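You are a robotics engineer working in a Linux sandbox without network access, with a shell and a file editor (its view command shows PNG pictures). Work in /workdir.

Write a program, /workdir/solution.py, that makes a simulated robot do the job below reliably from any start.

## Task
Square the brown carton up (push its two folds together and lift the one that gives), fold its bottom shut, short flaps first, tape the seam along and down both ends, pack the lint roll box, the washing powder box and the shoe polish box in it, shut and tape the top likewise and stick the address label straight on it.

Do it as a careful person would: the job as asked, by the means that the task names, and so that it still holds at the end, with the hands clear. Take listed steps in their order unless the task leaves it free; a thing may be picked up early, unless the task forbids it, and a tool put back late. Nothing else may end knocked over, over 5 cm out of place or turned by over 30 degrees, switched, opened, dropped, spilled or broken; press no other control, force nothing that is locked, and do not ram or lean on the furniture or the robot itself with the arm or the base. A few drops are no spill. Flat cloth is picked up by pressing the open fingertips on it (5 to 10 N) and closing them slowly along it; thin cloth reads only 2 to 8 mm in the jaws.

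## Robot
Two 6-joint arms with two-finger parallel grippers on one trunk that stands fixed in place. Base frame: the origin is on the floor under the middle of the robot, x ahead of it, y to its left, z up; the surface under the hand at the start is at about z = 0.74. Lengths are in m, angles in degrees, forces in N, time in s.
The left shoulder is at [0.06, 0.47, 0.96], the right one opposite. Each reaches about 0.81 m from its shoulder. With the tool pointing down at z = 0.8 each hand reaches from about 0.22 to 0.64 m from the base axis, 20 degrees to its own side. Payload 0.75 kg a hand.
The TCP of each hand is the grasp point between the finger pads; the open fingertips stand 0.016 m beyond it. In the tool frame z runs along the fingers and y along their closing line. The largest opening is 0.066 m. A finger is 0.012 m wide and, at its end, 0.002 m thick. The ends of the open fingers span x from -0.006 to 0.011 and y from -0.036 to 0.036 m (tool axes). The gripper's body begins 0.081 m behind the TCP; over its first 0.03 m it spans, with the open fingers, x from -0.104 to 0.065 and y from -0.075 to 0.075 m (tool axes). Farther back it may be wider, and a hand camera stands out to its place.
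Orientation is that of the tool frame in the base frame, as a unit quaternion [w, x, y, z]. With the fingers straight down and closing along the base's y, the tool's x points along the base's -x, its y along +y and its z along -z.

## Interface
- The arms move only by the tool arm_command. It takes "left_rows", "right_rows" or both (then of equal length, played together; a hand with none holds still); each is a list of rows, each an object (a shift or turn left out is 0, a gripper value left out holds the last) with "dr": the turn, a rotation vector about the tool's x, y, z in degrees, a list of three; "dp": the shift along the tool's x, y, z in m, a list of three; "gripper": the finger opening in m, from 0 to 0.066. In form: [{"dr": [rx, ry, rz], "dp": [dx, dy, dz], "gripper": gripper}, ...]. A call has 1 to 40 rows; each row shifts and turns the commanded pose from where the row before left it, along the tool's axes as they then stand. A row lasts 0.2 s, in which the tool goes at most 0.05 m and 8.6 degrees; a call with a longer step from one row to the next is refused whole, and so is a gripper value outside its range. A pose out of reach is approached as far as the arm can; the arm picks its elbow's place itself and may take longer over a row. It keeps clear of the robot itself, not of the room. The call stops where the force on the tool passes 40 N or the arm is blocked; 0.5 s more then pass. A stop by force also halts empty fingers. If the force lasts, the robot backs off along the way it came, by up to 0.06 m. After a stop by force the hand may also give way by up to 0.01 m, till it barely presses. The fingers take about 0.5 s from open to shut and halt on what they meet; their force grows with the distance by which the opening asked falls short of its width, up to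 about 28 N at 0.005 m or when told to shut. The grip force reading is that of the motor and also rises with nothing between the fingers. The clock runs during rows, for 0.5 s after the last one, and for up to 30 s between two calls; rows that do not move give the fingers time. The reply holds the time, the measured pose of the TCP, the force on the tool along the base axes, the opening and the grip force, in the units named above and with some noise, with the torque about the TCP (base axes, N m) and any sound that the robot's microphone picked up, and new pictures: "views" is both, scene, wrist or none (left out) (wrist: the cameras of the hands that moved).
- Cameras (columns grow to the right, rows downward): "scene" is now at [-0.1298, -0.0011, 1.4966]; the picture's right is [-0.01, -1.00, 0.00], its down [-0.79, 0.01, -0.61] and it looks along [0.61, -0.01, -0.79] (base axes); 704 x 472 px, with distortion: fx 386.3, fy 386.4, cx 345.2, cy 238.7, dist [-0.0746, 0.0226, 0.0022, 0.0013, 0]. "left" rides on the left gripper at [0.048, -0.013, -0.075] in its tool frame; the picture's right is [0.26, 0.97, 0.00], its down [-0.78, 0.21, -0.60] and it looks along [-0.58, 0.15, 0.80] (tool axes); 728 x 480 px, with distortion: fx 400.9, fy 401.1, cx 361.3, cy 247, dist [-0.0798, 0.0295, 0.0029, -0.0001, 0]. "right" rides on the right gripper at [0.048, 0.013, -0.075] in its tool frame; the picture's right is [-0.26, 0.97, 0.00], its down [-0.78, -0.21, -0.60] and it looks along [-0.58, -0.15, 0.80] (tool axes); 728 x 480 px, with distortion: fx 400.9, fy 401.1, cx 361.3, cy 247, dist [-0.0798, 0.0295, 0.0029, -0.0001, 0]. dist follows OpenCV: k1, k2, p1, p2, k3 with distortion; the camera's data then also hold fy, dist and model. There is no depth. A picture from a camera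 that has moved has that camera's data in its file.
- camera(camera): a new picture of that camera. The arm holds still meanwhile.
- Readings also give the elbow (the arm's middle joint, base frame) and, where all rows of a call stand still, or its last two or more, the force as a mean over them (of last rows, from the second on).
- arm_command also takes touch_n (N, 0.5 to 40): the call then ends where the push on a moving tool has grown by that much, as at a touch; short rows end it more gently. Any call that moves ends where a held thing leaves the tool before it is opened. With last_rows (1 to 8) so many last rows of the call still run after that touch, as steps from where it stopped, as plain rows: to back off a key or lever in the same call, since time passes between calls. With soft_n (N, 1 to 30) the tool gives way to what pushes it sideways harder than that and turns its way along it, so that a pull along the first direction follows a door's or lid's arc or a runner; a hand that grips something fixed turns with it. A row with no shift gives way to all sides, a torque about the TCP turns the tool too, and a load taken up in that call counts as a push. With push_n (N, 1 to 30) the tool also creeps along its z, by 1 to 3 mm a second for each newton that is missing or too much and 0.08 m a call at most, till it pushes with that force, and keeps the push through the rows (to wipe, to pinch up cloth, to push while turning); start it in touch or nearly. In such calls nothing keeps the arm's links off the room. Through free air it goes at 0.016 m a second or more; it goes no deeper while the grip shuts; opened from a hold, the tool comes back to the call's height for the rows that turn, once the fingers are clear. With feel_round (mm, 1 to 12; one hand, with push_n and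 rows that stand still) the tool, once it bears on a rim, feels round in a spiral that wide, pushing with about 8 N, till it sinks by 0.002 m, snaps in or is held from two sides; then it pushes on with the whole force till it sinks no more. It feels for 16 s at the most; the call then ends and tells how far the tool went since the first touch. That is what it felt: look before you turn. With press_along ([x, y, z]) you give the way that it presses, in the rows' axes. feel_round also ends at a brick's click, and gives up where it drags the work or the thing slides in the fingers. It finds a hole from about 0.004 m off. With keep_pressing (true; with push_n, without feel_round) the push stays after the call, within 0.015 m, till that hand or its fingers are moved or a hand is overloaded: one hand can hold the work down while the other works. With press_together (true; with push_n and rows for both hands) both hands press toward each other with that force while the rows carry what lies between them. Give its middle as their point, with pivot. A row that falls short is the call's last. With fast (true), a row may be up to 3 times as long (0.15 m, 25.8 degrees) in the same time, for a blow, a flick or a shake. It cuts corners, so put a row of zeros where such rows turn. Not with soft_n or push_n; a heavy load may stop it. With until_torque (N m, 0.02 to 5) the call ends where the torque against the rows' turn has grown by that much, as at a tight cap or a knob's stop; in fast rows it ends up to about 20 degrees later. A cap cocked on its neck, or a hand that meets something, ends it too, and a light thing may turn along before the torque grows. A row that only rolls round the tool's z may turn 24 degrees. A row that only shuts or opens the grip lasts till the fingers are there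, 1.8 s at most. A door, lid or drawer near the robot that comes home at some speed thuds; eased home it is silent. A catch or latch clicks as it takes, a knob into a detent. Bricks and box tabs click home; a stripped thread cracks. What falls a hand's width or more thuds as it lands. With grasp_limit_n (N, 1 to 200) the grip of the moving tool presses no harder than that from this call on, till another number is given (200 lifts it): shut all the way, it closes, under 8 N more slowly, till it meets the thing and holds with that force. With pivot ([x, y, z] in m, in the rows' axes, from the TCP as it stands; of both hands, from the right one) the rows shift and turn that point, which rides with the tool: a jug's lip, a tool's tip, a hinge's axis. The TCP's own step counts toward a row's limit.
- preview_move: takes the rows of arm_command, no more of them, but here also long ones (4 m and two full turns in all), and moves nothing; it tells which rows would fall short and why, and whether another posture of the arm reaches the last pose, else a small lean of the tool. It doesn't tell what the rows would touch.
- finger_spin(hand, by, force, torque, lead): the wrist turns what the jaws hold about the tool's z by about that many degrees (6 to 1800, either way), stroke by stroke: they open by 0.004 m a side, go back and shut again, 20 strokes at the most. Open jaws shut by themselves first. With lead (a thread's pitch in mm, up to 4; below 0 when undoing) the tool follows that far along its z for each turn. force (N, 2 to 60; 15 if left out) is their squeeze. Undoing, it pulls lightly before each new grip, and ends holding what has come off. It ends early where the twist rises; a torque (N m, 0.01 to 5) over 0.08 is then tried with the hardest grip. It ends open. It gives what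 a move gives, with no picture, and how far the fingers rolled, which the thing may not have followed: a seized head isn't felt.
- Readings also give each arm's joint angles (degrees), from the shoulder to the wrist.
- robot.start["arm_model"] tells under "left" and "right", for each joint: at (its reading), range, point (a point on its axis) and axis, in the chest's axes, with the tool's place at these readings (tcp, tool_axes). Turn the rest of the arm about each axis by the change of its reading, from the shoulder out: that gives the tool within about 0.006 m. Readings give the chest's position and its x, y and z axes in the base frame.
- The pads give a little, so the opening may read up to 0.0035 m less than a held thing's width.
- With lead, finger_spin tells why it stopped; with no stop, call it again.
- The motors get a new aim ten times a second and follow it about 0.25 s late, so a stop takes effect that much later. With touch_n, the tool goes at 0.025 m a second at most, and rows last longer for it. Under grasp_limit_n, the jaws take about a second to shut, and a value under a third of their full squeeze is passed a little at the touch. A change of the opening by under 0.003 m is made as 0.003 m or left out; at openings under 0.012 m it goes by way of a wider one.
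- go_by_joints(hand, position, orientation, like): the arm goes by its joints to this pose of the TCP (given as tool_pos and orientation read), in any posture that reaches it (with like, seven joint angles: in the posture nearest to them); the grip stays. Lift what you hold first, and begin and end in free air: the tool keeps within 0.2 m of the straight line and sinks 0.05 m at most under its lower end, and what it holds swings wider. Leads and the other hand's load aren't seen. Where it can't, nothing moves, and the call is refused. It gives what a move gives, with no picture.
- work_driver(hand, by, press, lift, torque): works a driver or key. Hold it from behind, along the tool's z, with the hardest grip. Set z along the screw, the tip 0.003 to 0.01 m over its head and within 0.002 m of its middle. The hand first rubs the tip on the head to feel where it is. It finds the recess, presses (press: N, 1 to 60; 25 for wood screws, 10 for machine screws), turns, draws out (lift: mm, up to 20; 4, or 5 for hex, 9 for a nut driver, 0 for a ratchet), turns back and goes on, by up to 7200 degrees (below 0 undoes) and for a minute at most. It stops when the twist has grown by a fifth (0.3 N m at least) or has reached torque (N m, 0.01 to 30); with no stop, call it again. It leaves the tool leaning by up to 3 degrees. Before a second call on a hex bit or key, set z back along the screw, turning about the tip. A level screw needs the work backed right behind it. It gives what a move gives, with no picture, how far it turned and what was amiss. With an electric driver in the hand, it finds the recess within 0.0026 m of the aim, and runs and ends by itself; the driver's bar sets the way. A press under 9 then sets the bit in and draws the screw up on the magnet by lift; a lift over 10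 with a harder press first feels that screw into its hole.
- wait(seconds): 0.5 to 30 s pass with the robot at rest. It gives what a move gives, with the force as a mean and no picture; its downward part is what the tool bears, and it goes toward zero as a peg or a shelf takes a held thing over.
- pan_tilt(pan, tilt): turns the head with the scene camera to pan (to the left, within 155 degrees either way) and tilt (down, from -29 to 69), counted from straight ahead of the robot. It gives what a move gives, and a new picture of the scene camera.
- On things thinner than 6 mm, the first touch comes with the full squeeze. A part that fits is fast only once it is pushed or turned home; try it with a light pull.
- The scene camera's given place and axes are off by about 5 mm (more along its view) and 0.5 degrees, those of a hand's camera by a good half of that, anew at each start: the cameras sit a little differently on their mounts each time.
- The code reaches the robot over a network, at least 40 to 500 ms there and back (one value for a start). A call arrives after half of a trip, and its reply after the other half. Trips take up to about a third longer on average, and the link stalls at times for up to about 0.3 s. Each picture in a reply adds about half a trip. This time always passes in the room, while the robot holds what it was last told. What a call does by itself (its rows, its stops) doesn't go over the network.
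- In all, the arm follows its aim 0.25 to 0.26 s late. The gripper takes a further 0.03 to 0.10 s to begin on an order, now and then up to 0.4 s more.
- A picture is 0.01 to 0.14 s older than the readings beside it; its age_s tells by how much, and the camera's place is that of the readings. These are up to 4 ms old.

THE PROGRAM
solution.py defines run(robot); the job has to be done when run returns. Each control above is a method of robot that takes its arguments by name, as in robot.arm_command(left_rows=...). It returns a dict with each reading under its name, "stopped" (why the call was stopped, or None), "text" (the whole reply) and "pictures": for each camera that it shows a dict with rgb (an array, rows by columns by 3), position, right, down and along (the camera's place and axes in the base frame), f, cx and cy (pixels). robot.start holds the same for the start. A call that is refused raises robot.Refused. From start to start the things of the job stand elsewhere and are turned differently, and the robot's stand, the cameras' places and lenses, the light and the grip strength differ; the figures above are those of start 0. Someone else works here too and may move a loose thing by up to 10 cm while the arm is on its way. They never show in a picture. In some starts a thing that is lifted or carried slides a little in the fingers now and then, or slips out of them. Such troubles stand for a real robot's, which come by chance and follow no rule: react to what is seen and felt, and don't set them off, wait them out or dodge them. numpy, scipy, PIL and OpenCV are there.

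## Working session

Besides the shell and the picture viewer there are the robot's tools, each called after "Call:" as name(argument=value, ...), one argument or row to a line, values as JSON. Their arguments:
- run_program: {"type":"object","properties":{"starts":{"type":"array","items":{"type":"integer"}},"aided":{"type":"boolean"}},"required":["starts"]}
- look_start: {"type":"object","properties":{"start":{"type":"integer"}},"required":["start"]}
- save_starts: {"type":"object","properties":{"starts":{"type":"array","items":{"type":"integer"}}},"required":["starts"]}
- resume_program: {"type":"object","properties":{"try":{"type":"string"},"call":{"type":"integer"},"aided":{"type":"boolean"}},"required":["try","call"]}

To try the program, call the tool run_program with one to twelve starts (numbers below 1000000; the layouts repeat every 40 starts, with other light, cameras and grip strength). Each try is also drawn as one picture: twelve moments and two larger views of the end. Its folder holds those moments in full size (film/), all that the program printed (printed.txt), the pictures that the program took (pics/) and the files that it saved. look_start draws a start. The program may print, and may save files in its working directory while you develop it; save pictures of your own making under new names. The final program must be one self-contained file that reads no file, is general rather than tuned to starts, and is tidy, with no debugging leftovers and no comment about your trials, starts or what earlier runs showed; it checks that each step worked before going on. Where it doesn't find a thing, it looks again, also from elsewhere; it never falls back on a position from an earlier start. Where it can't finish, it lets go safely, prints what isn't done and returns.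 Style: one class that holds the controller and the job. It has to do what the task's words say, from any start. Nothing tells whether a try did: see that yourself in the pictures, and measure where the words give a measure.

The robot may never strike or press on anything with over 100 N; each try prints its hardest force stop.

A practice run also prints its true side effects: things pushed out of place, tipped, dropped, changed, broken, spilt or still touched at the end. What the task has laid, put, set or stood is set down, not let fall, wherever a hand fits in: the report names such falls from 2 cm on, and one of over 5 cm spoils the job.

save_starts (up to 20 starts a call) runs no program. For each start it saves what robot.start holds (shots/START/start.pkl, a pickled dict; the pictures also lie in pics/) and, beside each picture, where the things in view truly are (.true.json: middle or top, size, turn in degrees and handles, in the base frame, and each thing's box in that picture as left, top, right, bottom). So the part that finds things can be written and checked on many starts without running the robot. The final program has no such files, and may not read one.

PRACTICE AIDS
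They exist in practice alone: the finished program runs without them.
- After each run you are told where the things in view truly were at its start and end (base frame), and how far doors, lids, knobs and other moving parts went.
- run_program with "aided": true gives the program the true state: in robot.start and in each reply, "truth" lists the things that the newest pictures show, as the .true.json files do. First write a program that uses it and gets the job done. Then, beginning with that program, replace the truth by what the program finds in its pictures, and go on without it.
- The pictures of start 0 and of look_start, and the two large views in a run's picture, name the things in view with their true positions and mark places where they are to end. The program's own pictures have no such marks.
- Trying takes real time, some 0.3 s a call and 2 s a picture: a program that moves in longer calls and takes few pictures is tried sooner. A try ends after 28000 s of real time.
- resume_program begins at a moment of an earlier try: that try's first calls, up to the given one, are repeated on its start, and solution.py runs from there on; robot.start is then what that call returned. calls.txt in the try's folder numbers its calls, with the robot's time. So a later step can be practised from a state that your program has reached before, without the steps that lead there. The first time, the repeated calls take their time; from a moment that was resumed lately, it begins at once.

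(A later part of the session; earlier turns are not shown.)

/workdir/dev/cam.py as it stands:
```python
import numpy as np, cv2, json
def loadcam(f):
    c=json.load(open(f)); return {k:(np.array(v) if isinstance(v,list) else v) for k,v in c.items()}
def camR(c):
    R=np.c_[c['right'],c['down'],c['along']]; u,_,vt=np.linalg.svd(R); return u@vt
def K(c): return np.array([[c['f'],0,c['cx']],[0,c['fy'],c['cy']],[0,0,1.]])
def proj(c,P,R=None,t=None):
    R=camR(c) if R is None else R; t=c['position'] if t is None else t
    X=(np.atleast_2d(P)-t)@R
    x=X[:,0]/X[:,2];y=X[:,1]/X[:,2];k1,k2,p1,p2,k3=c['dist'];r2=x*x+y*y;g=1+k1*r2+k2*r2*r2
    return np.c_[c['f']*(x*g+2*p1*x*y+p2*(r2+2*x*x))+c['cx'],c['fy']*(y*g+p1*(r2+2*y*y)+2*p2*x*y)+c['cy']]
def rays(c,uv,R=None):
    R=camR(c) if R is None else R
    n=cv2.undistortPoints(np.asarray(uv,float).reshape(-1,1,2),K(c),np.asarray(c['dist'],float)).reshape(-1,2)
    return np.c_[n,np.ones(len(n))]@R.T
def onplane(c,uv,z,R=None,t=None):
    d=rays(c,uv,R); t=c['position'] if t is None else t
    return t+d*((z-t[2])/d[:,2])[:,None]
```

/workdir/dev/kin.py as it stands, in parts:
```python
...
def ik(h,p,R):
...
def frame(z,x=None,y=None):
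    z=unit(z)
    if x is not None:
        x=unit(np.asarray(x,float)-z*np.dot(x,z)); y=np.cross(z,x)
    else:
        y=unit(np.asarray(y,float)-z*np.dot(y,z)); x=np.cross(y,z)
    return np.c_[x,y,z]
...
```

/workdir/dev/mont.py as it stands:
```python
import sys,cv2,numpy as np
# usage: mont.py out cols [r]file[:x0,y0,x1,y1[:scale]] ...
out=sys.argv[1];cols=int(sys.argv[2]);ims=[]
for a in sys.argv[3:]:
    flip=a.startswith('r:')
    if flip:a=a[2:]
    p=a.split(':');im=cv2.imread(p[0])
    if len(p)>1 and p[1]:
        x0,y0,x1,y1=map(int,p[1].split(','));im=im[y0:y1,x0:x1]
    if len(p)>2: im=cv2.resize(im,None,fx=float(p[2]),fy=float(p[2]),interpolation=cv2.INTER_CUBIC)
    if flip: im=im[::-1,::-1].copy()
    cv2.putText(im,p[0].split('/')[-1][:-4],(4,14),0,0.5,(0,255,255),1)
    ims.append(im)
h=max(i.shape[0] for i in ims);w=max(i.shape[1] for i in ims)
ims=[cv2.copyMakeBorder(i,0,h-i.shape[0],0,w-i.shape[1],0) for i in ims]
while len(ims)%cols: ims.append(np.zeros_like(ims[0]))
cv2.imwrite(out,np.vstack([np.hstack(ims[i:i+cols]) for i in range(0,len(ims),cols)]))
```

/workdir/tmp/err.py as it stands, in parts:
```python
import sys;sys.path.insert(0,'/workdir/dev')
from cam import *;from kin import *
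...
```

Call:
run_program(
  starts=[0],
  aided=true,
)

```text
start 0: the program ran to its end; ended at 49 s after 41 calls; force stops 2, the hardest at 54 N; side effects: none; picture: runs/005_start0/film.png
truly, at the start (base frame, m): brown carton middle [0.405, 0.005, 0.742], turned -90.0 degrees; lint roll box middle [0.595, 0.079, 0.763], turned 138.0 degrees; brown carton inside top [0.36, 0.005, 0.818], turned -90.0 degrees; washing powder box middle [0.629, -0.098, 0.76], turned 10.0 degrees; shoe polish box middle [0.6, -0.205, 0.758], turned -177.0 degrees; address label middle [0.55, 0.22, 0.815], turned -90.0 degrees; brown carton back bottom flap middle [0.316, -0.145, 0.751], turned to 0.0 degrees (shut 90.0, open 0.0); brown carton back wall middle [0.405, -0.145, 0.751], turned to 178.0 degrees (shut 90.0, open 0.0); brown carton left bottom flap middle [0.32, 0.04, 0.748], turned to 0.0 degrees (shut 90.0, open 0.0); brown carton front bottom flap middle [0.316, 0.005, 0.742], turned to 0.0 degrees (shut 90.0, open 0.0); brown carton back top flap middle [0.494, -0.145, 0.751], turned to 0.0 degrees (shut 90.0, open 0.0); brown carton left wall middle [0.405, 0.04, 0.748], turned to 2.0 degrees (shut 90.0, open 0.0); brown carton left top flap middle [0.49, 0.04, 0.748], turned to 0.0 degrees (shut 90.0, open 0.0); brown carton front top flap middle [0.494, 0.005, 0.742], turned to 0.0 degrees (shut 90.0, open 0.0); label feeder middle [0.576, 0.22, 0.777], turned -90.0 degrees; red tape gun middle [0.444, -0.403, 0.769], turned 5.0 degrees
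truly, at the end (base frame, m): brown carton middle [0.405, 0.005, 0.742], turned -90.0 degrees; lint roll box middle [0.595, 0.079, 0.763], turned 138.0 degrees; brown carton inside top [0.36, 0.005, 0.818], turned -90.0 degrees; washing powder box middle [0.629, -0.098, 0.76], turned 10.0 degrees; shoe polish box middle [0.6, -0.205, 0.758], turned -177.0 degrees; address label middle [0.55, 0.22, 0.815], turned -90.0 degrees; brown carton right bottom flap middle [0.32, -0.18, 0.744], turned to -0.0 degrees (shut 90.0, open 0.0); brown carton back bottom flap middle [0.316, -0.145, 0.751], turned to 0.0 degrees (shut 90.0, open 0.0); red tape gun middle [0.444, -0.403, 0.769], turned 5.0 degrees; brown carton back wall middle [0.405, -0.145, 0.751], turned to 178.0 degrees (shut 90.0, open 0.0); brown carton back top flap middle [0.494, -0.145, 0.751], turned to 0.0 degrees (shut 90.0, open 0.0); brown carton front bottom flap middle [0.316, 0.005, 0.742], turned to 0.0 degrees (shut 90.0, open 0.0); brown carton left bottom flap middle [0.32, 0.04, 0.748], turned to 0.0 degrees (shut 90.0, open 0.0); brown carton left wall middle [0.405, 0.04, 0.748], turned to 2.0 degrees (shut 90.0, open 0.0); brown carton left top flap middle [0.49, 0.04, 0.748], turned to 0.0 degrees (shut 90.0, open 0.0); label feeder middle [0.576, 0.22, 0.777], turned -90.0 degrees
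truly, parts that move: brown carton back bottom flap turns from 90 (shut) to 0 (open) degrees: 0 at the start, 0 to 0 on the way, 0 at the end; brown carton back wall turns from 90 (shut) to 0 (open) degrees: 178 at the start, 178 to 178 on the way, 178 at the end; brown carton left bottom flap turns from 90 (shut) to 0 (open) degrees: 0 at the start, 0 to 0 on the way, 0 at the end; brown carton front bottom flap turns from 90 (shut) to 0 (open) degrees: 0 at the start, 0 to 0 on the way, 0 at the end; brown carton back top flap turns from 90 (shut) to 0 (open) degrees: 0 at the start, 0 to 0 on the way, 0 at the end; brown carton left wall turns from 90 (shut) to 0 (open) degrees: 2 at the start, 2 to 2 on the way, 2 at the end; brown carton left top flap turns from 90 (shut) to 0 (open) degrees: 0 at the start, 0 to 0 on the way, 0 at the end; brown carton front top flap turns from 90 (shut) to 0 (open) degrees: 0 at the start, 0 to 0 on the way, 0 at the end
709, -0.318, 0.7726] [0.002, -0.001, 1.0, 0.005] [1.8, 0.8, -4.1] 0.0 None []
39.4 [0.2703, -0.3186, 0.7755] [0.0, -0.001, 1.0, 0.003] [1.5, 0.3, -4.2] 0.0 None []
40.6 [0.2699, -0.3185, 0.7783] [0.0, -0.001, 1.0, 0.004] [1.2, 1.1, -4.1] 0.0 None []
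41.8 [0.2698, -0.3187, 0.7813] [0.0, -0.002, 1.0, 0.003] [0.5, 0.3, -4.1] 0.0 None []
44.4 [0.2724, -0.3174, 0.7758] [0.005, -0.001, 1.0, 0.007] [-1.0, -0.8, 2.5] 0.0 None []
time: 44.4
left_tool_pos: [0.3124, 0.1655, 1.0598]
left_orientation: [-0.007, 0.001, 1.0, 0.005]
left_force: [-0.1, -0.6, 0.6]
left_mean force: [0.19, -0.69, -0.09]
left_moment: [0.0, -0.07, 0.02]
left_width: 0.0659
left_finger_force: 0.0
left_joint angles: [50.3, 7.7, 0.0, 80.4, 0.2, 92.9, 50.1]
left_elbow: [0.1231, 0.394, 1.249]
right_tool_pos: [0.2724, -0.3174, 0.7758]
right_orientation: [0.005, -0.001, 1.0, 0.007]
right_force: [-1.0, -0.8, 2.5]
right_mean force: [-0.42, -0.13, 0.79]
right_moment: [-0.11, 0.11, 0.03]
right_width: 0.0
right_finger_force: 0.1
right_joint angles: [35.5, 11.8, 0.0, 140.7, 0.7, 26.6, 34.7]
right_elbow: [0.157, -0.4009, 1.2419]
right joints allow a turn about the tool's z of: [140.0, -210.0]
chest position: [0.0001, 0.0001, 0.9599]
chest axes: [[1.0, 0.0, 0.0], [0.0, 1.0, 0.0], [0.0, 0.0, 1.0]]
head pan, tilt: [-0.8, 52.1]
stops so far: 2, the hardest at 54 N
47.0 [0.2728, -0.3175, 0.7653] [0.005, -0.002, 1.0, 0.006] [-1.6, -0.1, 3.1] 0.0 None []
time: 47.0
left_tool_pos: [0.3124, 0.1655, 1.0598]
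left_orientation: [-0.007, 0.001, 1.0, 0.005]
left_force: [0.3, -0.7, 0.3]
left_mean force: [0.37, -0.61, -0.06]
left_moment: [-0.01, -0.06, -0.01]
left_width: 0.0659
left_finger_force: 0.1
left_joint angles: [50.3, 7.7, 0.0, 80.4, 0.2, 92.9, 50.1]
left_elbow: [0.1231, 0.394, 1.249]
right_tool_pos: [0.2728, -0.3175, 0.7653]
right_orientation: [0.005, -0.002, 1.0, 0.006]
right_force: [-1.6, -0.1, 3.1]
right_mean force: [-0.89, -0.44, 2.57]
right_moment: [-0.11, 0.15, 0.05]
right_width: 0.0
right_finger_force: 0.1
right_joint angles: [35.5, 14.1, 0.0, 140.7, 0.6, 24.3, 34.7]
right_elbow: [0.166, -0.3938, 1.237]
right joints allow a turn about the tool's z of: [140.0, -210.0]
chest position: [0.0001, 0.0001, 0.9599]
chest axes: [[1.0, 0.0, 0.0], [0.0, 1.0, 0.0], [0.0, 0.0, 1.0]]
head pan, tilt: [-0.8, 52.1]
stops so far: 2, the hardest at 54 N
48.2 [0.2728, -0.3175, 0.7653] [0.005, -0.002, 1.0, 0.006] [-1.2, -0.4, 2.8] 0.0 None []
49.4 [0.2685, -0.3194, 0.7901] [-0.001, -0.002, 1.0, 0.003] [0.6, -0.3, -5.2] 0.0 None []
```

```bash
cd /workdir && grep -v -E "^(left|chest|head|right_)" runs/005_start0/printed.txt | cut -c1-900 | head -70; cat runs/005_start0/calls.txt | head -14
```

```text
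/workdir/runs/005_start0 ['.link', 'solution.py', 'printed.txt', 'pics'] True
{'stopped': None, 'text': 'every row is in reach', 'every row is in reach': '', 'truth': [{'name': 'brown carton', 'centre': [0.405, 0.005, 0.742], 'size': [0.22, 0.101, 0.004], 'yaw': -90.0, 'tilt': 0, 'foot_top_z': [0.74, 0.743]}, {'name': 'lint roll box', 'centre': [0.595, 0.079, 0.763], 'size': [0.047, 0.105, 0.047], 'yaw': 138.0, 'tilt': 0, 'foot_top_z': [0.74, 0.787]}, {'name': 'brown carton inside', 'top': [0.36, 0.005, 0.818], 'size': [0.208, 0.138], 'yaw': -90.0}, {'name': 'washing powder box', 'centre': [0.629, -0.098, 0.76], 'size': [0.052, 0.085, 0.04], 'yaw': 10.0, 'tilt': 0, 'foot_top_z': [0.74, 0.78]}, {'name': 'shoe polish box', 'centre': [0.6, -0.205, 0.758], 'size': [0.045, 0.08, 0.036], 'yaw': -177.0, 'tilt': 0, 'foot_top_z': [0.74, 0.776]}, {'name': 'address label', 'centre': [0.55, 0.22, 0.815], 'size': [0.076, 0.114, 0.0], 'yaw': -90.0, 'tilt': 0, 'foot_top_z': [0.8
1.0 [0.3248, -0.1377, 1.0524] [-0.004, -0.002, 1.0, -0.007] [0.1, -1.2, -0.8] 0.0659 None []
1.8 [0.3248, -0.1377, 1.0524] [-0.004, -0.002, 1.0, -0.007] [0.5, 1.1, 2.2] 0.0659 None []
2.8 [0.3251, -0.1373, 1.0521] [-0.003, -0.002, 1.0, -0.005] [1.6, 2.9, 1.8] 0.0659 None []
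3.6 [0.3252, -0.1373, 1.0508] [-0.003, -0.002, 1.0, -0.006] [2.5, 2.6, 2.1] 0.0659 None []
4.4 [0.3254, -0.1372, 1.0494] [-0.003, -0.002, 1.0, -0.006] [2.4, 1.4, 2.4] 0.0659 None []
5.2 [0.3254, -0.137, 1.0486] [-0.003, -0.002, 1.0, -0.005] [1.9, 2.2, 2.6] 0.0659 None []
6.0 [0.3254, -0.1371, 1.048] [-0.003, -0.002, 1.0, -0.005] [2.1, 1.7, 1.3] 0.0659 None []
6.8 [0.3255, -0.1371, 1.0466] [-0.003, -0.002, 1.0, -0.006] [1.2, 2.0, 2.9] 0.0659 None []
['stopped', 'text', 'time', 'left_tool_pos', 'left_orientation', 'left_force', 'left_moment', 'left_width', 'left_finger_force', 'left_joint angles', 'left_elbow', 'right_tool_pos', 'right_orientation', 'right_force', 'right_moment', 'right_width', 'right_finger_force', 'right_joint angles', 'right_elbow', "right joints allow a turn about the tool's z of", 'chest position', 'chest axes', 'head pan, tilt', 'truth', 'pictures'] 16
{'stopped': None, 'text': 'every row is in reach', 'every row is in reach': '', 'truth': [{'name': 'brown carton', 'centre': [0.405, 0.005, 0.742], 'size': [0.22, 0.101, 0.004], 'yaw': -90.0, 'tilt': 0, 'foot_top_z': [0.74, 0.743]}, {'name': 'lint roll box', 'centre': [0.595, 0.079, 0.763], 'size': [0.047, 0.105, 0.047], 'yaw': 138.0, 'tilt': 0, 'foot_top_z': [0.74, 0.787]}, {'name': 'brown carton inside', 'top': [0.36, 0.005, 0.818], 'size': [0.208, 0.138], 'yaw': -90.0}, {'name': 'washing powder box', 'centre': [0.629, -0.098, 0.76], 'size': [0.052, 0.085, 0.04], 'yaw': 10.0, 'tilt': 0, 'foot_top_z': [0.74, 0.78]}, {'name': 'shoe polish box', 'centre': [0.6, -0.205, 0.758], 'size': [0.045, 0.08, 0.036], 'yaw': -177.0, 'tilt': 0, 'foot_top_z': [0.74, 0.776]}, {'name': 'address label', 'centre': [0.55, 0.22, 0.815], 'size': [0.076, 0.114, 0.0], 'yaw': -90.0, 'tilt': 0, 'foot_top_z': [0.8
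9.1 [0.2709, -0.3145, 0.8026] [0.003, -0.002, 1.0, 0.004] [1.1, 0.0, 2.5] 0.0 None []
10.3 [0.2702, -0.315, 0.8012] [0.003, -0.002, 1.0, 0.004] [1.0, 0.9, 2.3] 0.0 None []
13.2 [0.2719, -0.3167, 0.7555] [0.004, -0.001, 1.0, 0.005] [-1.4, -0.6, 7.2] 0.0 stopped in row 12 (right hand): the force on the tool changed by as much as was asked; the commanded pose now lies on the row's line, as far along as the tool got []
time: 13.2
right joints allow a turn about the tool's z of: [140.0, -210.0]
stopped in row 12 (right hand): the force on the tool changed by as much as was asked; the commanded pose now lies on the row's line, as far along as the tool got
14.4 [0.2719, -0.3167, 0.7556] [0.004, -0.002, 1.0, 0.005] [-1.9, 0.2, 6.6] 0.0 None []
15.6 [0.2719, -0.3167, 0.7556] [0.004, -0.002, 1.0, 0.005] [-2.3, 0.3, 6.7] 0.0 None []
16.8 [0.2719, -0.3167, 0.7556] [0.004, -0.002, 1.0, 0.005] [-1.7, -0.7, 6.4] 0.0 None []
18.0 [0.272, -0.3167, 0.7555] [0.004, -0.002, 1.0, 0.005] [-3.2, -2.8, 10.9] 0.0 None []
19.2 [0.2722, -0.3169, 0.7554] [0.005, -0.001, 1.0, 0.005] [-7.6, -5.2, 28.7] 0.0 None []
20.3 [0.2721, -0.317, 0.7556] [0.004, -0.001, 1.0, 0.005] [-1.6, -0.9, 2.7] 0.0002 stopped in row 3 (right hand): the force on the tool passed its limit at 54 N (the readings are from after the stop); the commanded pose is now the measured one []
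21.5 [0.2722, -0.3169, 0.7555] [0.004, -0.001, 1.0, 0.006] [-3.8, -0.4, 10.3] 0.0003 None []
22.7 [0.2724, -0.317, 0.7553] [0.005, -0.001, 1.0, 0.006] [-8.7, -6.7, 35.2] 0.0005 None []
23.6 [0.272, -0.3168, 0.7556] [0.005, -0.001, 1.0, 0.007] [0.1, -0.2, 6.8] 0.0005 stopped in row 2 (right hand): the force on the tool passed its limit at 47 N (the readings are from after the stop); the commanded pose is now the measured one []
24.8 [0.2722, -0.317, 0.7555] [0.005, -0.001, 1.0, 0.007] [-5.6, -1.6, 18.2] 0.0003 None []
26.1 [0.2724, -0.3171, 0.7553] [0.005, -0.001, 1.0, 0.007] [-9.7, -5.3, 32.4] 0.0003 None []
27.2 [0.2724, -0.3171, 0.7553] [0.005, -0.001, 1.0, 0.007] [-9.4, -6.1, 33.6] 0.0003 None []
28.6 [0.2723, -0.3171, 0.7554] [0.005, -0.001, 1.0, 0.007] [-6.7, -4.4, 24.4] 0.0003 None []
29.8 [0.2721, -0.317, 0.7555] [0.005, -0.001, 1.0, 0.007] [-2.2, -0.2, 11.1] 0.0003 None []
30.9 [0.2713, -0.3177, 0.7555] [0.003, -0.001, 1.0, 0.005] [0.1, 0.0, -2.0] 0.0 None []
32.1 [0.2709, -0.3181, 0.7576] [0.001, -0.001, 1.0, 0.004] [0.8, 1.1, -4.5] 0.0 None []
33.4 [0.2708, -0.3175, 0.7612] [0.003, -0.002, 1.0, 0.005] [1.6, 1.9, -4.9] 0.0 None []
34.6 [0.2712, -0.3176, 0.7635] [0.003, -0.001, 1.0, 0.005] [2.8, 0.0, -3.9] 0.0 None []
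35.8 [0.2708, -0.3183, 0.7668] [0.001, -0.001, 1.0, 0.004] [1.5, 0.8, -4.1] 0.0 None []
37.0 [0.2704, -0.3183, 0.7696] [0.0, -0.001, 1.0, 0.004] [0.6, 1.0, -4.6] 0.0 None []
38.2 [0.2709, -0.318, 0.7726] [0.002, -0.001, 1.0, 0.005] [1.8, 0.8, -4.1] 0.0 None []
39.4 [0.2703, -0.3186, 0.7755] [0.0, -0.001, 1.0, 0.003] [1.5, 0.3, -4.2] 0.0 None []
40.6 [0.2699, -0.3185, 0.7783] [0.0, -0.001, 1.0, 0.004] [1.2, 1.1, -4.1] 0.0 None []
41.8 [0.2698, -0.3187, 0.7813] [0.0, -0.002, 1.0, 0.003] [0.5, 0.3, -4.1] 0.0 None []
44.4 [0.2724, -0.3174, 0.7758] [0.005, -0.001, 1.0, 0.007] [-1.0, -0.8, 2.5] 0.0 None []
time: 44.4
right joints allow a turn about the tool's z of: [140.0, -210.0]
stops so far: 2, the hardest at 54 N
47.0 [0.2728, -0.3175, 0.7653] [0.005, -0.002, 1.0, 0.006] [-1.6, -0.1, 3.1] 0.0 None []
time: 47.0
right joints allow a turn about the tool's z of: [140.0, -210.0]
stops so far: 2, the hardest at 54 N
48.2 [0.2728, -0.3175, 0.7653] [0.005, -0.002, 1.0, 0.006] [-1.2, -0.4, 2.8] 0.0 None []
49.4 [0.2685, -0.3194, 0.7901] [-0.001, -0.002, 1.0, 0.003] [0.6, -0.3, -5.2] 0.0 None []
1 0.1 s preview_move
2 1.0 s arm_command
3 1.8 s arm_command
4 2.8 s arm_command
5 3.6 s arm_command
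6 4.4 s arm_command
7 5.2 s arm_command
8 6.0 s arm_command
9 6.8 s arm_command
10 6.9 s preview_move
11 9.1 s arm_command
12 10.3 s arm_command
13 13.2 s arm_command
14 14.4 s arm_command
```

View /workdir/runs/005_start0/film.png

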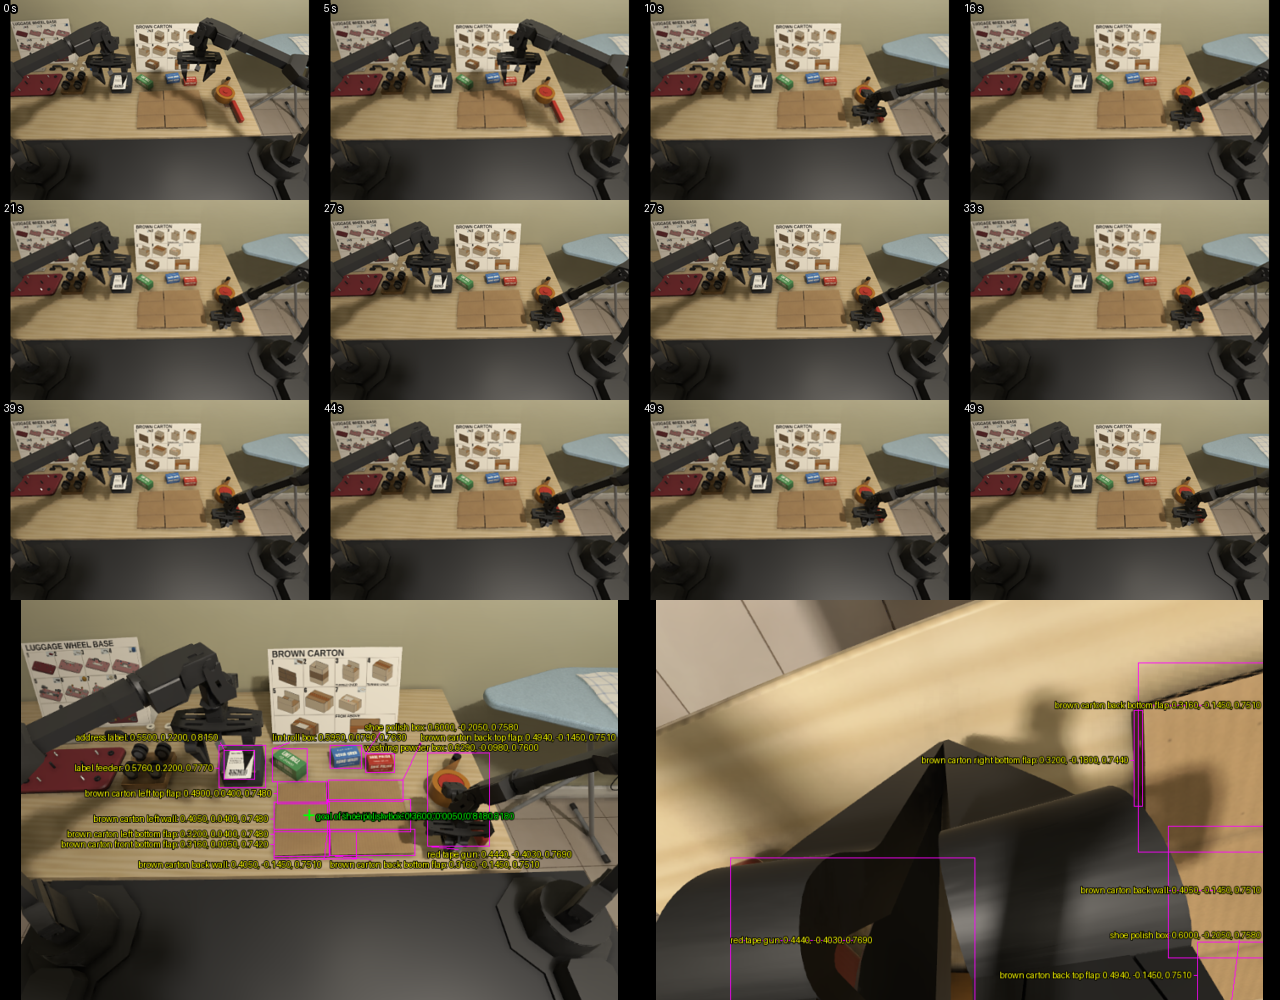

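```bash
cd /workdir && cat > dev/lib.py <<'EOF'
import sys,pickle,re
sys.path.insert(0,'/workdir/dev')
import numpy as np, cv2
from kin import *
from cam import *
np.set_printoptions(precision=4, suppress=True, linewidth=200)
def q2R(q): return Rot.from_quat([q[1],q[2],q[3],q[0]]).as_matrix()
def R2q(R):
    q=Rot.from_matrix(R).as_quat(); return [float(q[3]),float(q[0]),float(q[1]),float(q[2])]
def rv(R): return np.degrees(Rot.from_matrix(R).as_rotvec())
def fromrv(v): return Rot.from_rotvec(np.radians(v)).as_matrix()
DOWN=np.diag([-1.,1,-1]); Z=np.array([0,0,1.]); X=np.array([1.,0,0]); Y=np.array([0,1.,0])
A=lambda *a: np.array(a,float)
HANDS=('left','right')
class Dev:
    def __init__(s,robot,resume=None):
        s.robot=robot; s.r=robot.start; s.n=0; s.log={}; s.truth={}; s.v={}
        s.cmd={h:s.pose(h) for h in HANDS}
        if resume:
            log=pickle.load(open(f'/workdir/runs/{resume[0]}/state.pkl','rb'))
            s.log={k:v for k,v in log.items() if k<=resume[1]}; s.n=resume[1]; s.cmd,s.truth,s.v=pickle.loads(s.log[s.n])
        s.take(s.r,0)
    def pose(s,h): return np.array(s.r[h+'_tool_pos']),q2R(s.r[h+'_orientation'])
    def q(s,h): return np.delete(s.r[h+'_joint angles'],2)
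    def take(s,r,inc=1):
        s.n+=inc
        if 'left_tool_pos' in r: s.r=r
        if r.get('pictures'):
            for t in r.get('truth') or []: s.truth[t['name'].replace('brown carton ','')]=t
        s.save()
    def save(s):
        s.log[s.n]=pickle.dumps((s.cmd,s.truth,s.v)); pickle.dump(s.log,open('state.pkl','wb'))
    def show(s,hs):
        for h in hs:
            p,R=s.pose(h)
            print(f'#{s.n} {h[0]}',p,'lag',np.round((s.cmd[h][0]-p)*1000,1),np.round(rv(s.cmd[h][1]@R.T),1),'F',s.r[h+'_force'],'w',s.r[h+'_width'],'q',s.q(h).round().astype(int))
        x=[l for l in s.r['text'].split('\n') if not re.match(r'(time|left_|right_|chest|head pan|left joints|right joints|stops so)',l)]
        if x: print('    ',x)
    def go(s,left=None,right=None,v=0.03,w=7,gl=None,gr=None,hold=0,quiet=False,**kw):
        """left/right: (p,R) or list of them (same length)"""
        W={h:(x if isinstance(x,list) else [x]) for h,x in (('left',left),('right',right)) if x is not None}
        G={'left':gl,'right':gr}
        for h in HANDS:
            if G[h] is not None and h not in W: W[h]=[s.cmd[h]]*max([len(x) for x in W.values()]+[1])
        P={h:[s.cmd[h]] for h in W}
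        for k in range(len(next(iter(W.values())))):
            n=1
            for h in W:
                p0,R0=P[h][-1];p1,R1=W[h][k]
                n=max(n,int(np.ceil(np.linalg.norm(p1-p0)/v-1e-6)),int(np.ceil(np.linalg.norm(rv(R0.T@R1))/w-1e-6)))
            for h in W:
                p0,R0=P[h][-1];p1,R1=W[h][k];d=rv(R0.T@R1)
                P[h]+=[(p0+(np.array(p1)-p0)*(i+1)/n,R0@fromrv(d*(i+1)/n)) for i in range(n)]
        for h in W: P[h]+=[P[h][-1]]*hold
        N=len(P[h])-1
        for a in range(0,N,40):
            b=min(N,a+40); args={}
            for h in W:
                rows=[]
                for i in range(a,b):
                    (p0,R0),(p1,R1)=P[h][i],P[h][i+1]
                    row={'dp':(R0.T@(p1-p0)).tolist(),'dr':rv(R0.T@R1).tolist()}
                    if G[h] is not None: row['gripper']=G[h]
                    rows.append(row)
                args[h+'_rows']=rows
            k=dict(kw)
            if b<N: k.pop('views',None)
            r=s.robot.arm_command(**args,**k); s.r=r
            m=re.search(r'stopped in row (\d+)',r['stopped'] or '')
            for h in W:
                p,R=s.pose(h)
                if m and 'row\'s line' in r['stopped']:
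                    i=a+int(m.group(1)); (p0,R0),(p1,R1)=P[h][i-1],P[h][i]; d=p1-p0
                    t=(p-p0)@d/(d@d) if d@d>1e-12 else 0
                    s.cmd[h]=(p0+t*d,R0@fromrv(rv(R0.T@R1)*np.clip(t,0,1)))
                elif r['stopped'] or 'out of reach' in r['text'] or 'push_n' in kw or 'soft_n' in kw: s.cmd[h]=(p,R)
                else: s.cmd[h]=P[h][b]
            s.take(r)
            if not quiet or r['stopped']: s.show(W)
            if r['stopped']: return False
        return True
    def joints(s,h,p,R,like=None):
        k={} if like is None else {'like':[float(x) for x in np.insert(like,2,0)]}
        r=s.robot.go_by_joints(hand=h,position=[float(x) for x in p],orientation=R2q(R),**k); s.r=r; s.cmd[h]=(np.array(p),R); s.take(r); s.show([h])
    def rel(s,h,d,**k):
        p,R=s.cmd[h]; return s.go(**{h:(p+np.array(d),R)},**k)
    def look(s,cam='scene',say=True):
        r=s.robot.camera(camera=cam); s.take(r)
        if say: s.say(r.get('truth') or [])
        return r['pictures'][cam]
    def say(s,T,names=None):
        o=[]
        for t in T:
            n=t['name'].replace('brown carton ','')
            if 'now' in t: o.append(''.join(w[0] if i!=1 or w=='wall' else w[0].upper() for i,w in enumerate(n.replace('back','Kback').split()[:2]))+f"={t['now']:.0f}")
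            elif n in ('brown carton','inside') or n in (names or s.v.get('say',())): o.append(f"{n}:{t.get('centre',t.get('top'))} y{t['yaw']} t{t.get('tilt')}")
        print(f'#{s.n} T',' '.join(sorted(o)))
    def head(s,pan,tilt):
        r=s.robot.pan_tilt(pan=pan,tilt=tilt); s.take(r); return r['pictures']['scene']
EOF
cat > solution.py <<'EOF'
import sys; sys.path.insert(0,'/workdir/dev')
from lib import *
def run(robot):
    d=Dev(robot)
    d.head(0,52)
    x=0.405; T=0.74
    RR=frame(A(0,1,-1),x=A(0,-1,-1))   # camera side down?
    RR=frame(A(0,1,-1),y=A(-1,0,0)); print(RR)
    RL=frame(A(0,-1,-1),y=A(1,0,0)); print(RL)
    tip=A(0.0025,0,0.016)
    def at(p,R): return (np.array(p)-R@tip,R)
    for R,h,y in ((RR,'right',-0.27),(RL,'left',0.13)): print(ik(h,*at([x,y,0.75],R)))
    d.go(left=at([x,0.125,0.90],RL),right=at([x,-0.275,0.90],RR))
    d.go(left=at([x,0.125,0.775],RL),right=at([x,-0.275,0.775],RR),views='both')
EOF
python3 - <<'EOF'
import sys; sys.path.insert(0,'/workdir/dev')
from lib import *
for sgn in (1,-1):
  RR=frame(A(0,1,-1),y=A(-sgn,0,0)); RL=frame(A(0,-1,-1),y=A(sgn,0,0)); print(RR[:,0],RL[:,0])
  print(ik('right',A(.405,-.27,.76),RR),ik('left',A(.405,.13,.76),RL))
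EOF
```

```text
[-0.     -0.7071 -0.7071] [ 0.      0.7071 -0.7071]
[array([   9.6594,   34.8359,  119.6234,   74.157 ,   46.4362, -144.0854]), array([   9.6594,   34.8359,  119.6234, -105.843 ,  -46.4362,   35.9146])] [array([  29.942 ,   39.3276,  108.0793,   82.2357,   38.1994, -130.9913]), array([ 29.942 ,  39.3276, 108.0793, -97.7643, -38.1994,  49.0087])]
[-0.      0.7071  0.7071] [ 0.     -0.7071  0.7071]
[array([  9.6594,  34.8359, 119.6234,  74.157 ,  46.4362,  35.9146]), array([   9.6594,   34.8359,  119.6234, -105.843 ,  -46.4362, -144.0854])] [array([ 29.942 ,  39.3276, 108.0793,  82.2357,  38.1994,  49.0087]), array([  29.942 ,   39.3276,  108.0793,  -97.7643,  -38.1994, -130.9913])]
```

Call:
run_program(
  starts=[0],
  aided=true,
)

```text
start 0: the program ran to its end; ended at 7 s after 3 calls; force stops 0; side effects: none; picture: runs/006_start0/film.png
truly, at the start (base frame, m): brown carton middle [0.405, 0.005, 0.742], turned -90.0 degrees; lint roll box middle [0.595, 0.079, 0.763], turned 138.0 degrees; brown carton inside top [0.36, 0.005, 0.818], turned -90.0 degrees; washing powder box middle [0.629, -0.098, 0.76], turned 10.0 degrees; shoe polish box middle [0.6, -0.205, 0.758], turned -177.0 degrees; address label middle [0.55, 0.22, 0.815], turned -90.0 degrees; brown carton back bottom flap middle [0.316, -0.145, 0.751], turned to 0.0 degrees (shut 90.0, open 0.0); brown carton back wall middle [0.405, -0.145, 0.751], turned to 178.0 degrees (shut 90.0, open 0.0); brown carton left bottom flap middle [0.32, 0.04, 0.748], turned to 0.0 degrees (shut 90.0, open 0.0); brown carton front bottom flap middle [0.316, 0.005, 0.742], turned to 0.0 degrees (shut 90.0, open 0.0); brown carton back top flap middle [0.494, -0.145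, 0.751], turned to 0.0 degrees (shut 90.0, open 0.0); brown carton left wall middle [0.405, 0.04, 0.748], turned to 2.0 degrees (shut 90.0, open 0.0); brown carton left top flap middle [0.49, 0.04, 0.748], turned to 0.0 degrees (shut 90.0, open 0.0); brown carton front top flap middle [0.494, 0.005, 0.742], turned to 0.0 degrees (shut 90.0, open 0.0); label feeder middle [0.576, 0.22, 0.777], turned -90.0 degrees; red tape gun middle [0.444, -0.403, 0.769], turned 5.0 degrees
truly, at the end (base frame, m): brown carton middle [0.405, 0.005, 0.742], turned -90.0 degrees; lint roll box middle [0.595, 0.079, 0.763], turned 138.0 degrees; brown carton inside top [0.36, 0.005, 0.818], turned -90.0 degrees; washing powder box middle [0.629, -0.098, 0.76], turned 10.0 degrees; shoe polish box middle [0.6, -0.205, 0.758], turned -177.0 degrees; address label middle [0.55, 0.22, 0.815], turned -90.0 degrees; brown carton left wall middle [0.405, 0.04, 0.748], turned to 2.0 degrees (shut 90.0, open 0.0); brown carton right wall middle [0.405, -0.18, 0.744], turned to 2.0 degrees (shut 90.0, open 0.0); red tape gun middle [0.444, -0.403, 0.769], turned 5.0 degrees; brown carton left bottom flap middle [0.32, 0.04, 0.748], turned to 0.0 degrees (shut 90.0, open 0.0); brown carton left top flap middle [0.49, 0.04, 0.748], turned to 0.0 degrees (shut 90.0, open 0.0); brown carton right top flap middle [0.49, -0.18, 0.744], turned to -0.0 degrees (shut 90.0, open 0.0); brown carton back wall middle [0.405, -0.145, 0.751], turned to 178.0 degrees (shut 90.0, open 0.0); brown carton right bottom flap middle [0.32, -0.18, 0.744], turned to -0.0 degrees (shut 90.0, open 0.0); brown carton front bottom flap middle [0.316, 0.005, 0.742], turned to 0.0 degrees (shut 90.0, open 0.0); brown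 carton front top flap middle [0.494, 0.005, 0.742], turned to 0.0 degrees (shut 90.0, open 0.0)
truly, parts that move: brown carton back bottom flap turns from 90 (shut) to 0 (open) degrees: 0 at the start, 0 to 0 on the way, 0 at the end; brown carton back wall turns from 90 (shut) to 0 (open) degrees: 178 at the start, 178 to 178 on the way, 178 at the end; brown carton left bottom flap turns from 90 (shut) to 0 (open) degrees: 0 at the start, 0 to 0 on the way, 0 at the end; brown carton front bottom flap turns from 90 (shut) to 0 (open) degrees: 0 at the start, 0 to 0 on the way, 0 at the end; brown carton back top flap turns from 90 (shut) to 0 (open) degrees: 0 at the start, 0 to 0 on the way, 0 at the end; brown carton left wall turns from 90 (shut) to 0 (open) degrees: 2 at the start, 2 to 2 on the way, 2 at the end; brown carton left top flap turns from 90 (shut) to 0 (open) degrees: 0 at the start, 0 to 0 on the way, 0 at the end; brown carton front top flap turns from 90 (shut) to 0 (open) degrees: 0 at the start, 0 to 0 on the way, 0 at the end
[[-0.     -1.      0.    ]
 [-0.7071  0.      0.7071]
 [-0.7071  0.     -0.7071]]
[[ 0.      1.      0.    ]
 [ 0.7071  0.     -0.7071]
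 [-0.7071  0.     -0.7071]]
[array([   8.1119,   34.1611,  120.0785,   72.7435,   47.1408, -144.0582]), array([   8.1119,   34.1611,  120.0785, -107.2565,  -47.1408,   35.9418])]
[array([  28.7373,   38.3626,  109.3557,   81.7201,   38.7957, -131.6315]), array([ 28.7373,  38.3626, 109.3557, -98.2799, -38.7957,  48.3685])]
#2 l [0.4028 0.136  0.9139] lag [ 2.2 -1.5 -0.8] [-0.1 -0.2 -0.2] F [-3.8, 2.2, 0.7] w 0.0659 q [ 29  18 107  58  46 -99]
#2 r [ 0.4016 -0.2833  0.9126] lag [ 3.4 -1.2  0.5] [-0.3 -0.  -0.1] F [-4.1, -0.4, 0.4] w 0.0659 q [   8   10  119   55   59 -116]
#3 l [0.4057 0.1321 0.7935] lag [-0.7  2.4 -5.4] [0.5 0.2 0.2] F [0.1, -0.2, 2.0] w 0.0659 q [  30   34  109   78   39 -125]
#3 r [ 0.4056 -0.2821  0.7924] lag [-0.6 -2.4 -4.3] [-0.8  0.4 -0.3] F [0.2, 0.0, 2.2] w 0.0659 q [   7   29  121   70   49 -140]
```

```bash
cd /workdir && R=$(ls -d runs/* | tail -1); P=$R/pics; ls $P | grep png; python3 dev/mont.py tmp/m.png 2 $(ls $P/*_scene.png | tail -1):150,100,600,340:2 r:$(ls $P/*_left.png | tail -1) r:$(ls $P/*_right.png | tail -1)
```

```text
000_left.png
000_right.png
000_scene.png
001_scene.png
003_left.png
003_right.png
003_scene.png
```

View /workdir/tmp/m.png

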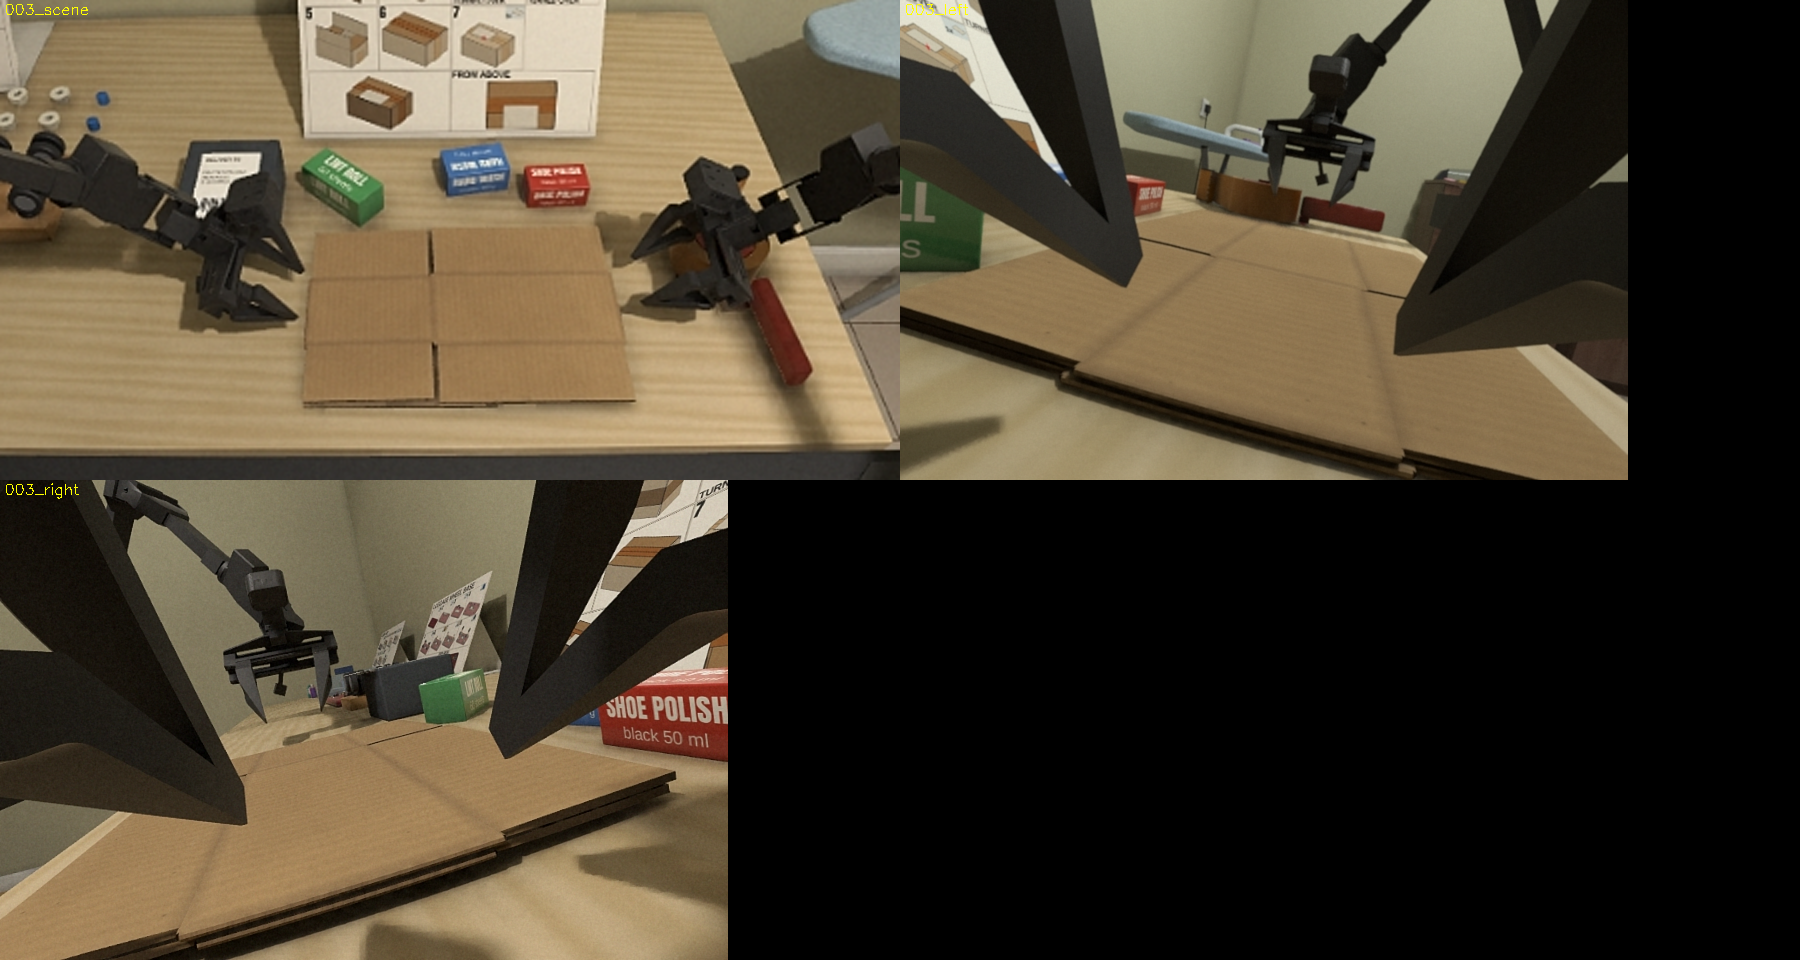

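```bash
cd /workdir && cat > solution.py <<'EOF'
import sys; sys.path.insert(0,'/workdir/dev')
from lib import *
def run(robot):
    d=Dev(robot)
    d.head(0,52)
    x=0.405; T=0.74
    def RR(t): return frame(A(0,np.sin(np.radians(t)),-np.cos(np.radians(t))),y=A(-1,0,0))
    def RL(t): return frame(A(0,-np.sin(np.radians(t)),-np.cos(np.radians(t))),y=A(1,0,0))
    tip=A(0.0,0,0.016)
    def at(p,R): return (np.array(p)-R@tip,R)
    d.go(left=at([x,0.135,0.90],RL(35)),right=at([x,-0.275,0.90],RR(25)),gl=0.04,gr=0.04)
    d.go(left=at([x,0.135,0.765],RL(35)),right=at([x,-0.275,0.765],RR(25)))
    for h in HANDS:
        d.rel(h,[0,0,-0.035],v=0.003,touch_n=3)
        d.rel(h,[0,0,0.003],v=0.003)
    d.rel('left',[0,-0.016,0],v=0.004)
    d.rel('right',[0,0.035,0],v=0.003,touch_n=6,views='both'); d.look()
    p0,R0=d.cmd['right']
    for a in (4,8,15,25,40,55,70,85,95):
        p=p0+A(0,0.15*(1-np.cos(np.radians(a)))+0.002,0.15*np.sin(np.radians(a)))
        d.go(right=(p,R0),v=0.006)
        d.look()
    d.rel('right',[0,-0.06,0.0],v=0.01); d.look()
    d.rel('right',[0,-0.06,0.05],v=0.01); d.look()
EOF
```

```text
(no output)
```

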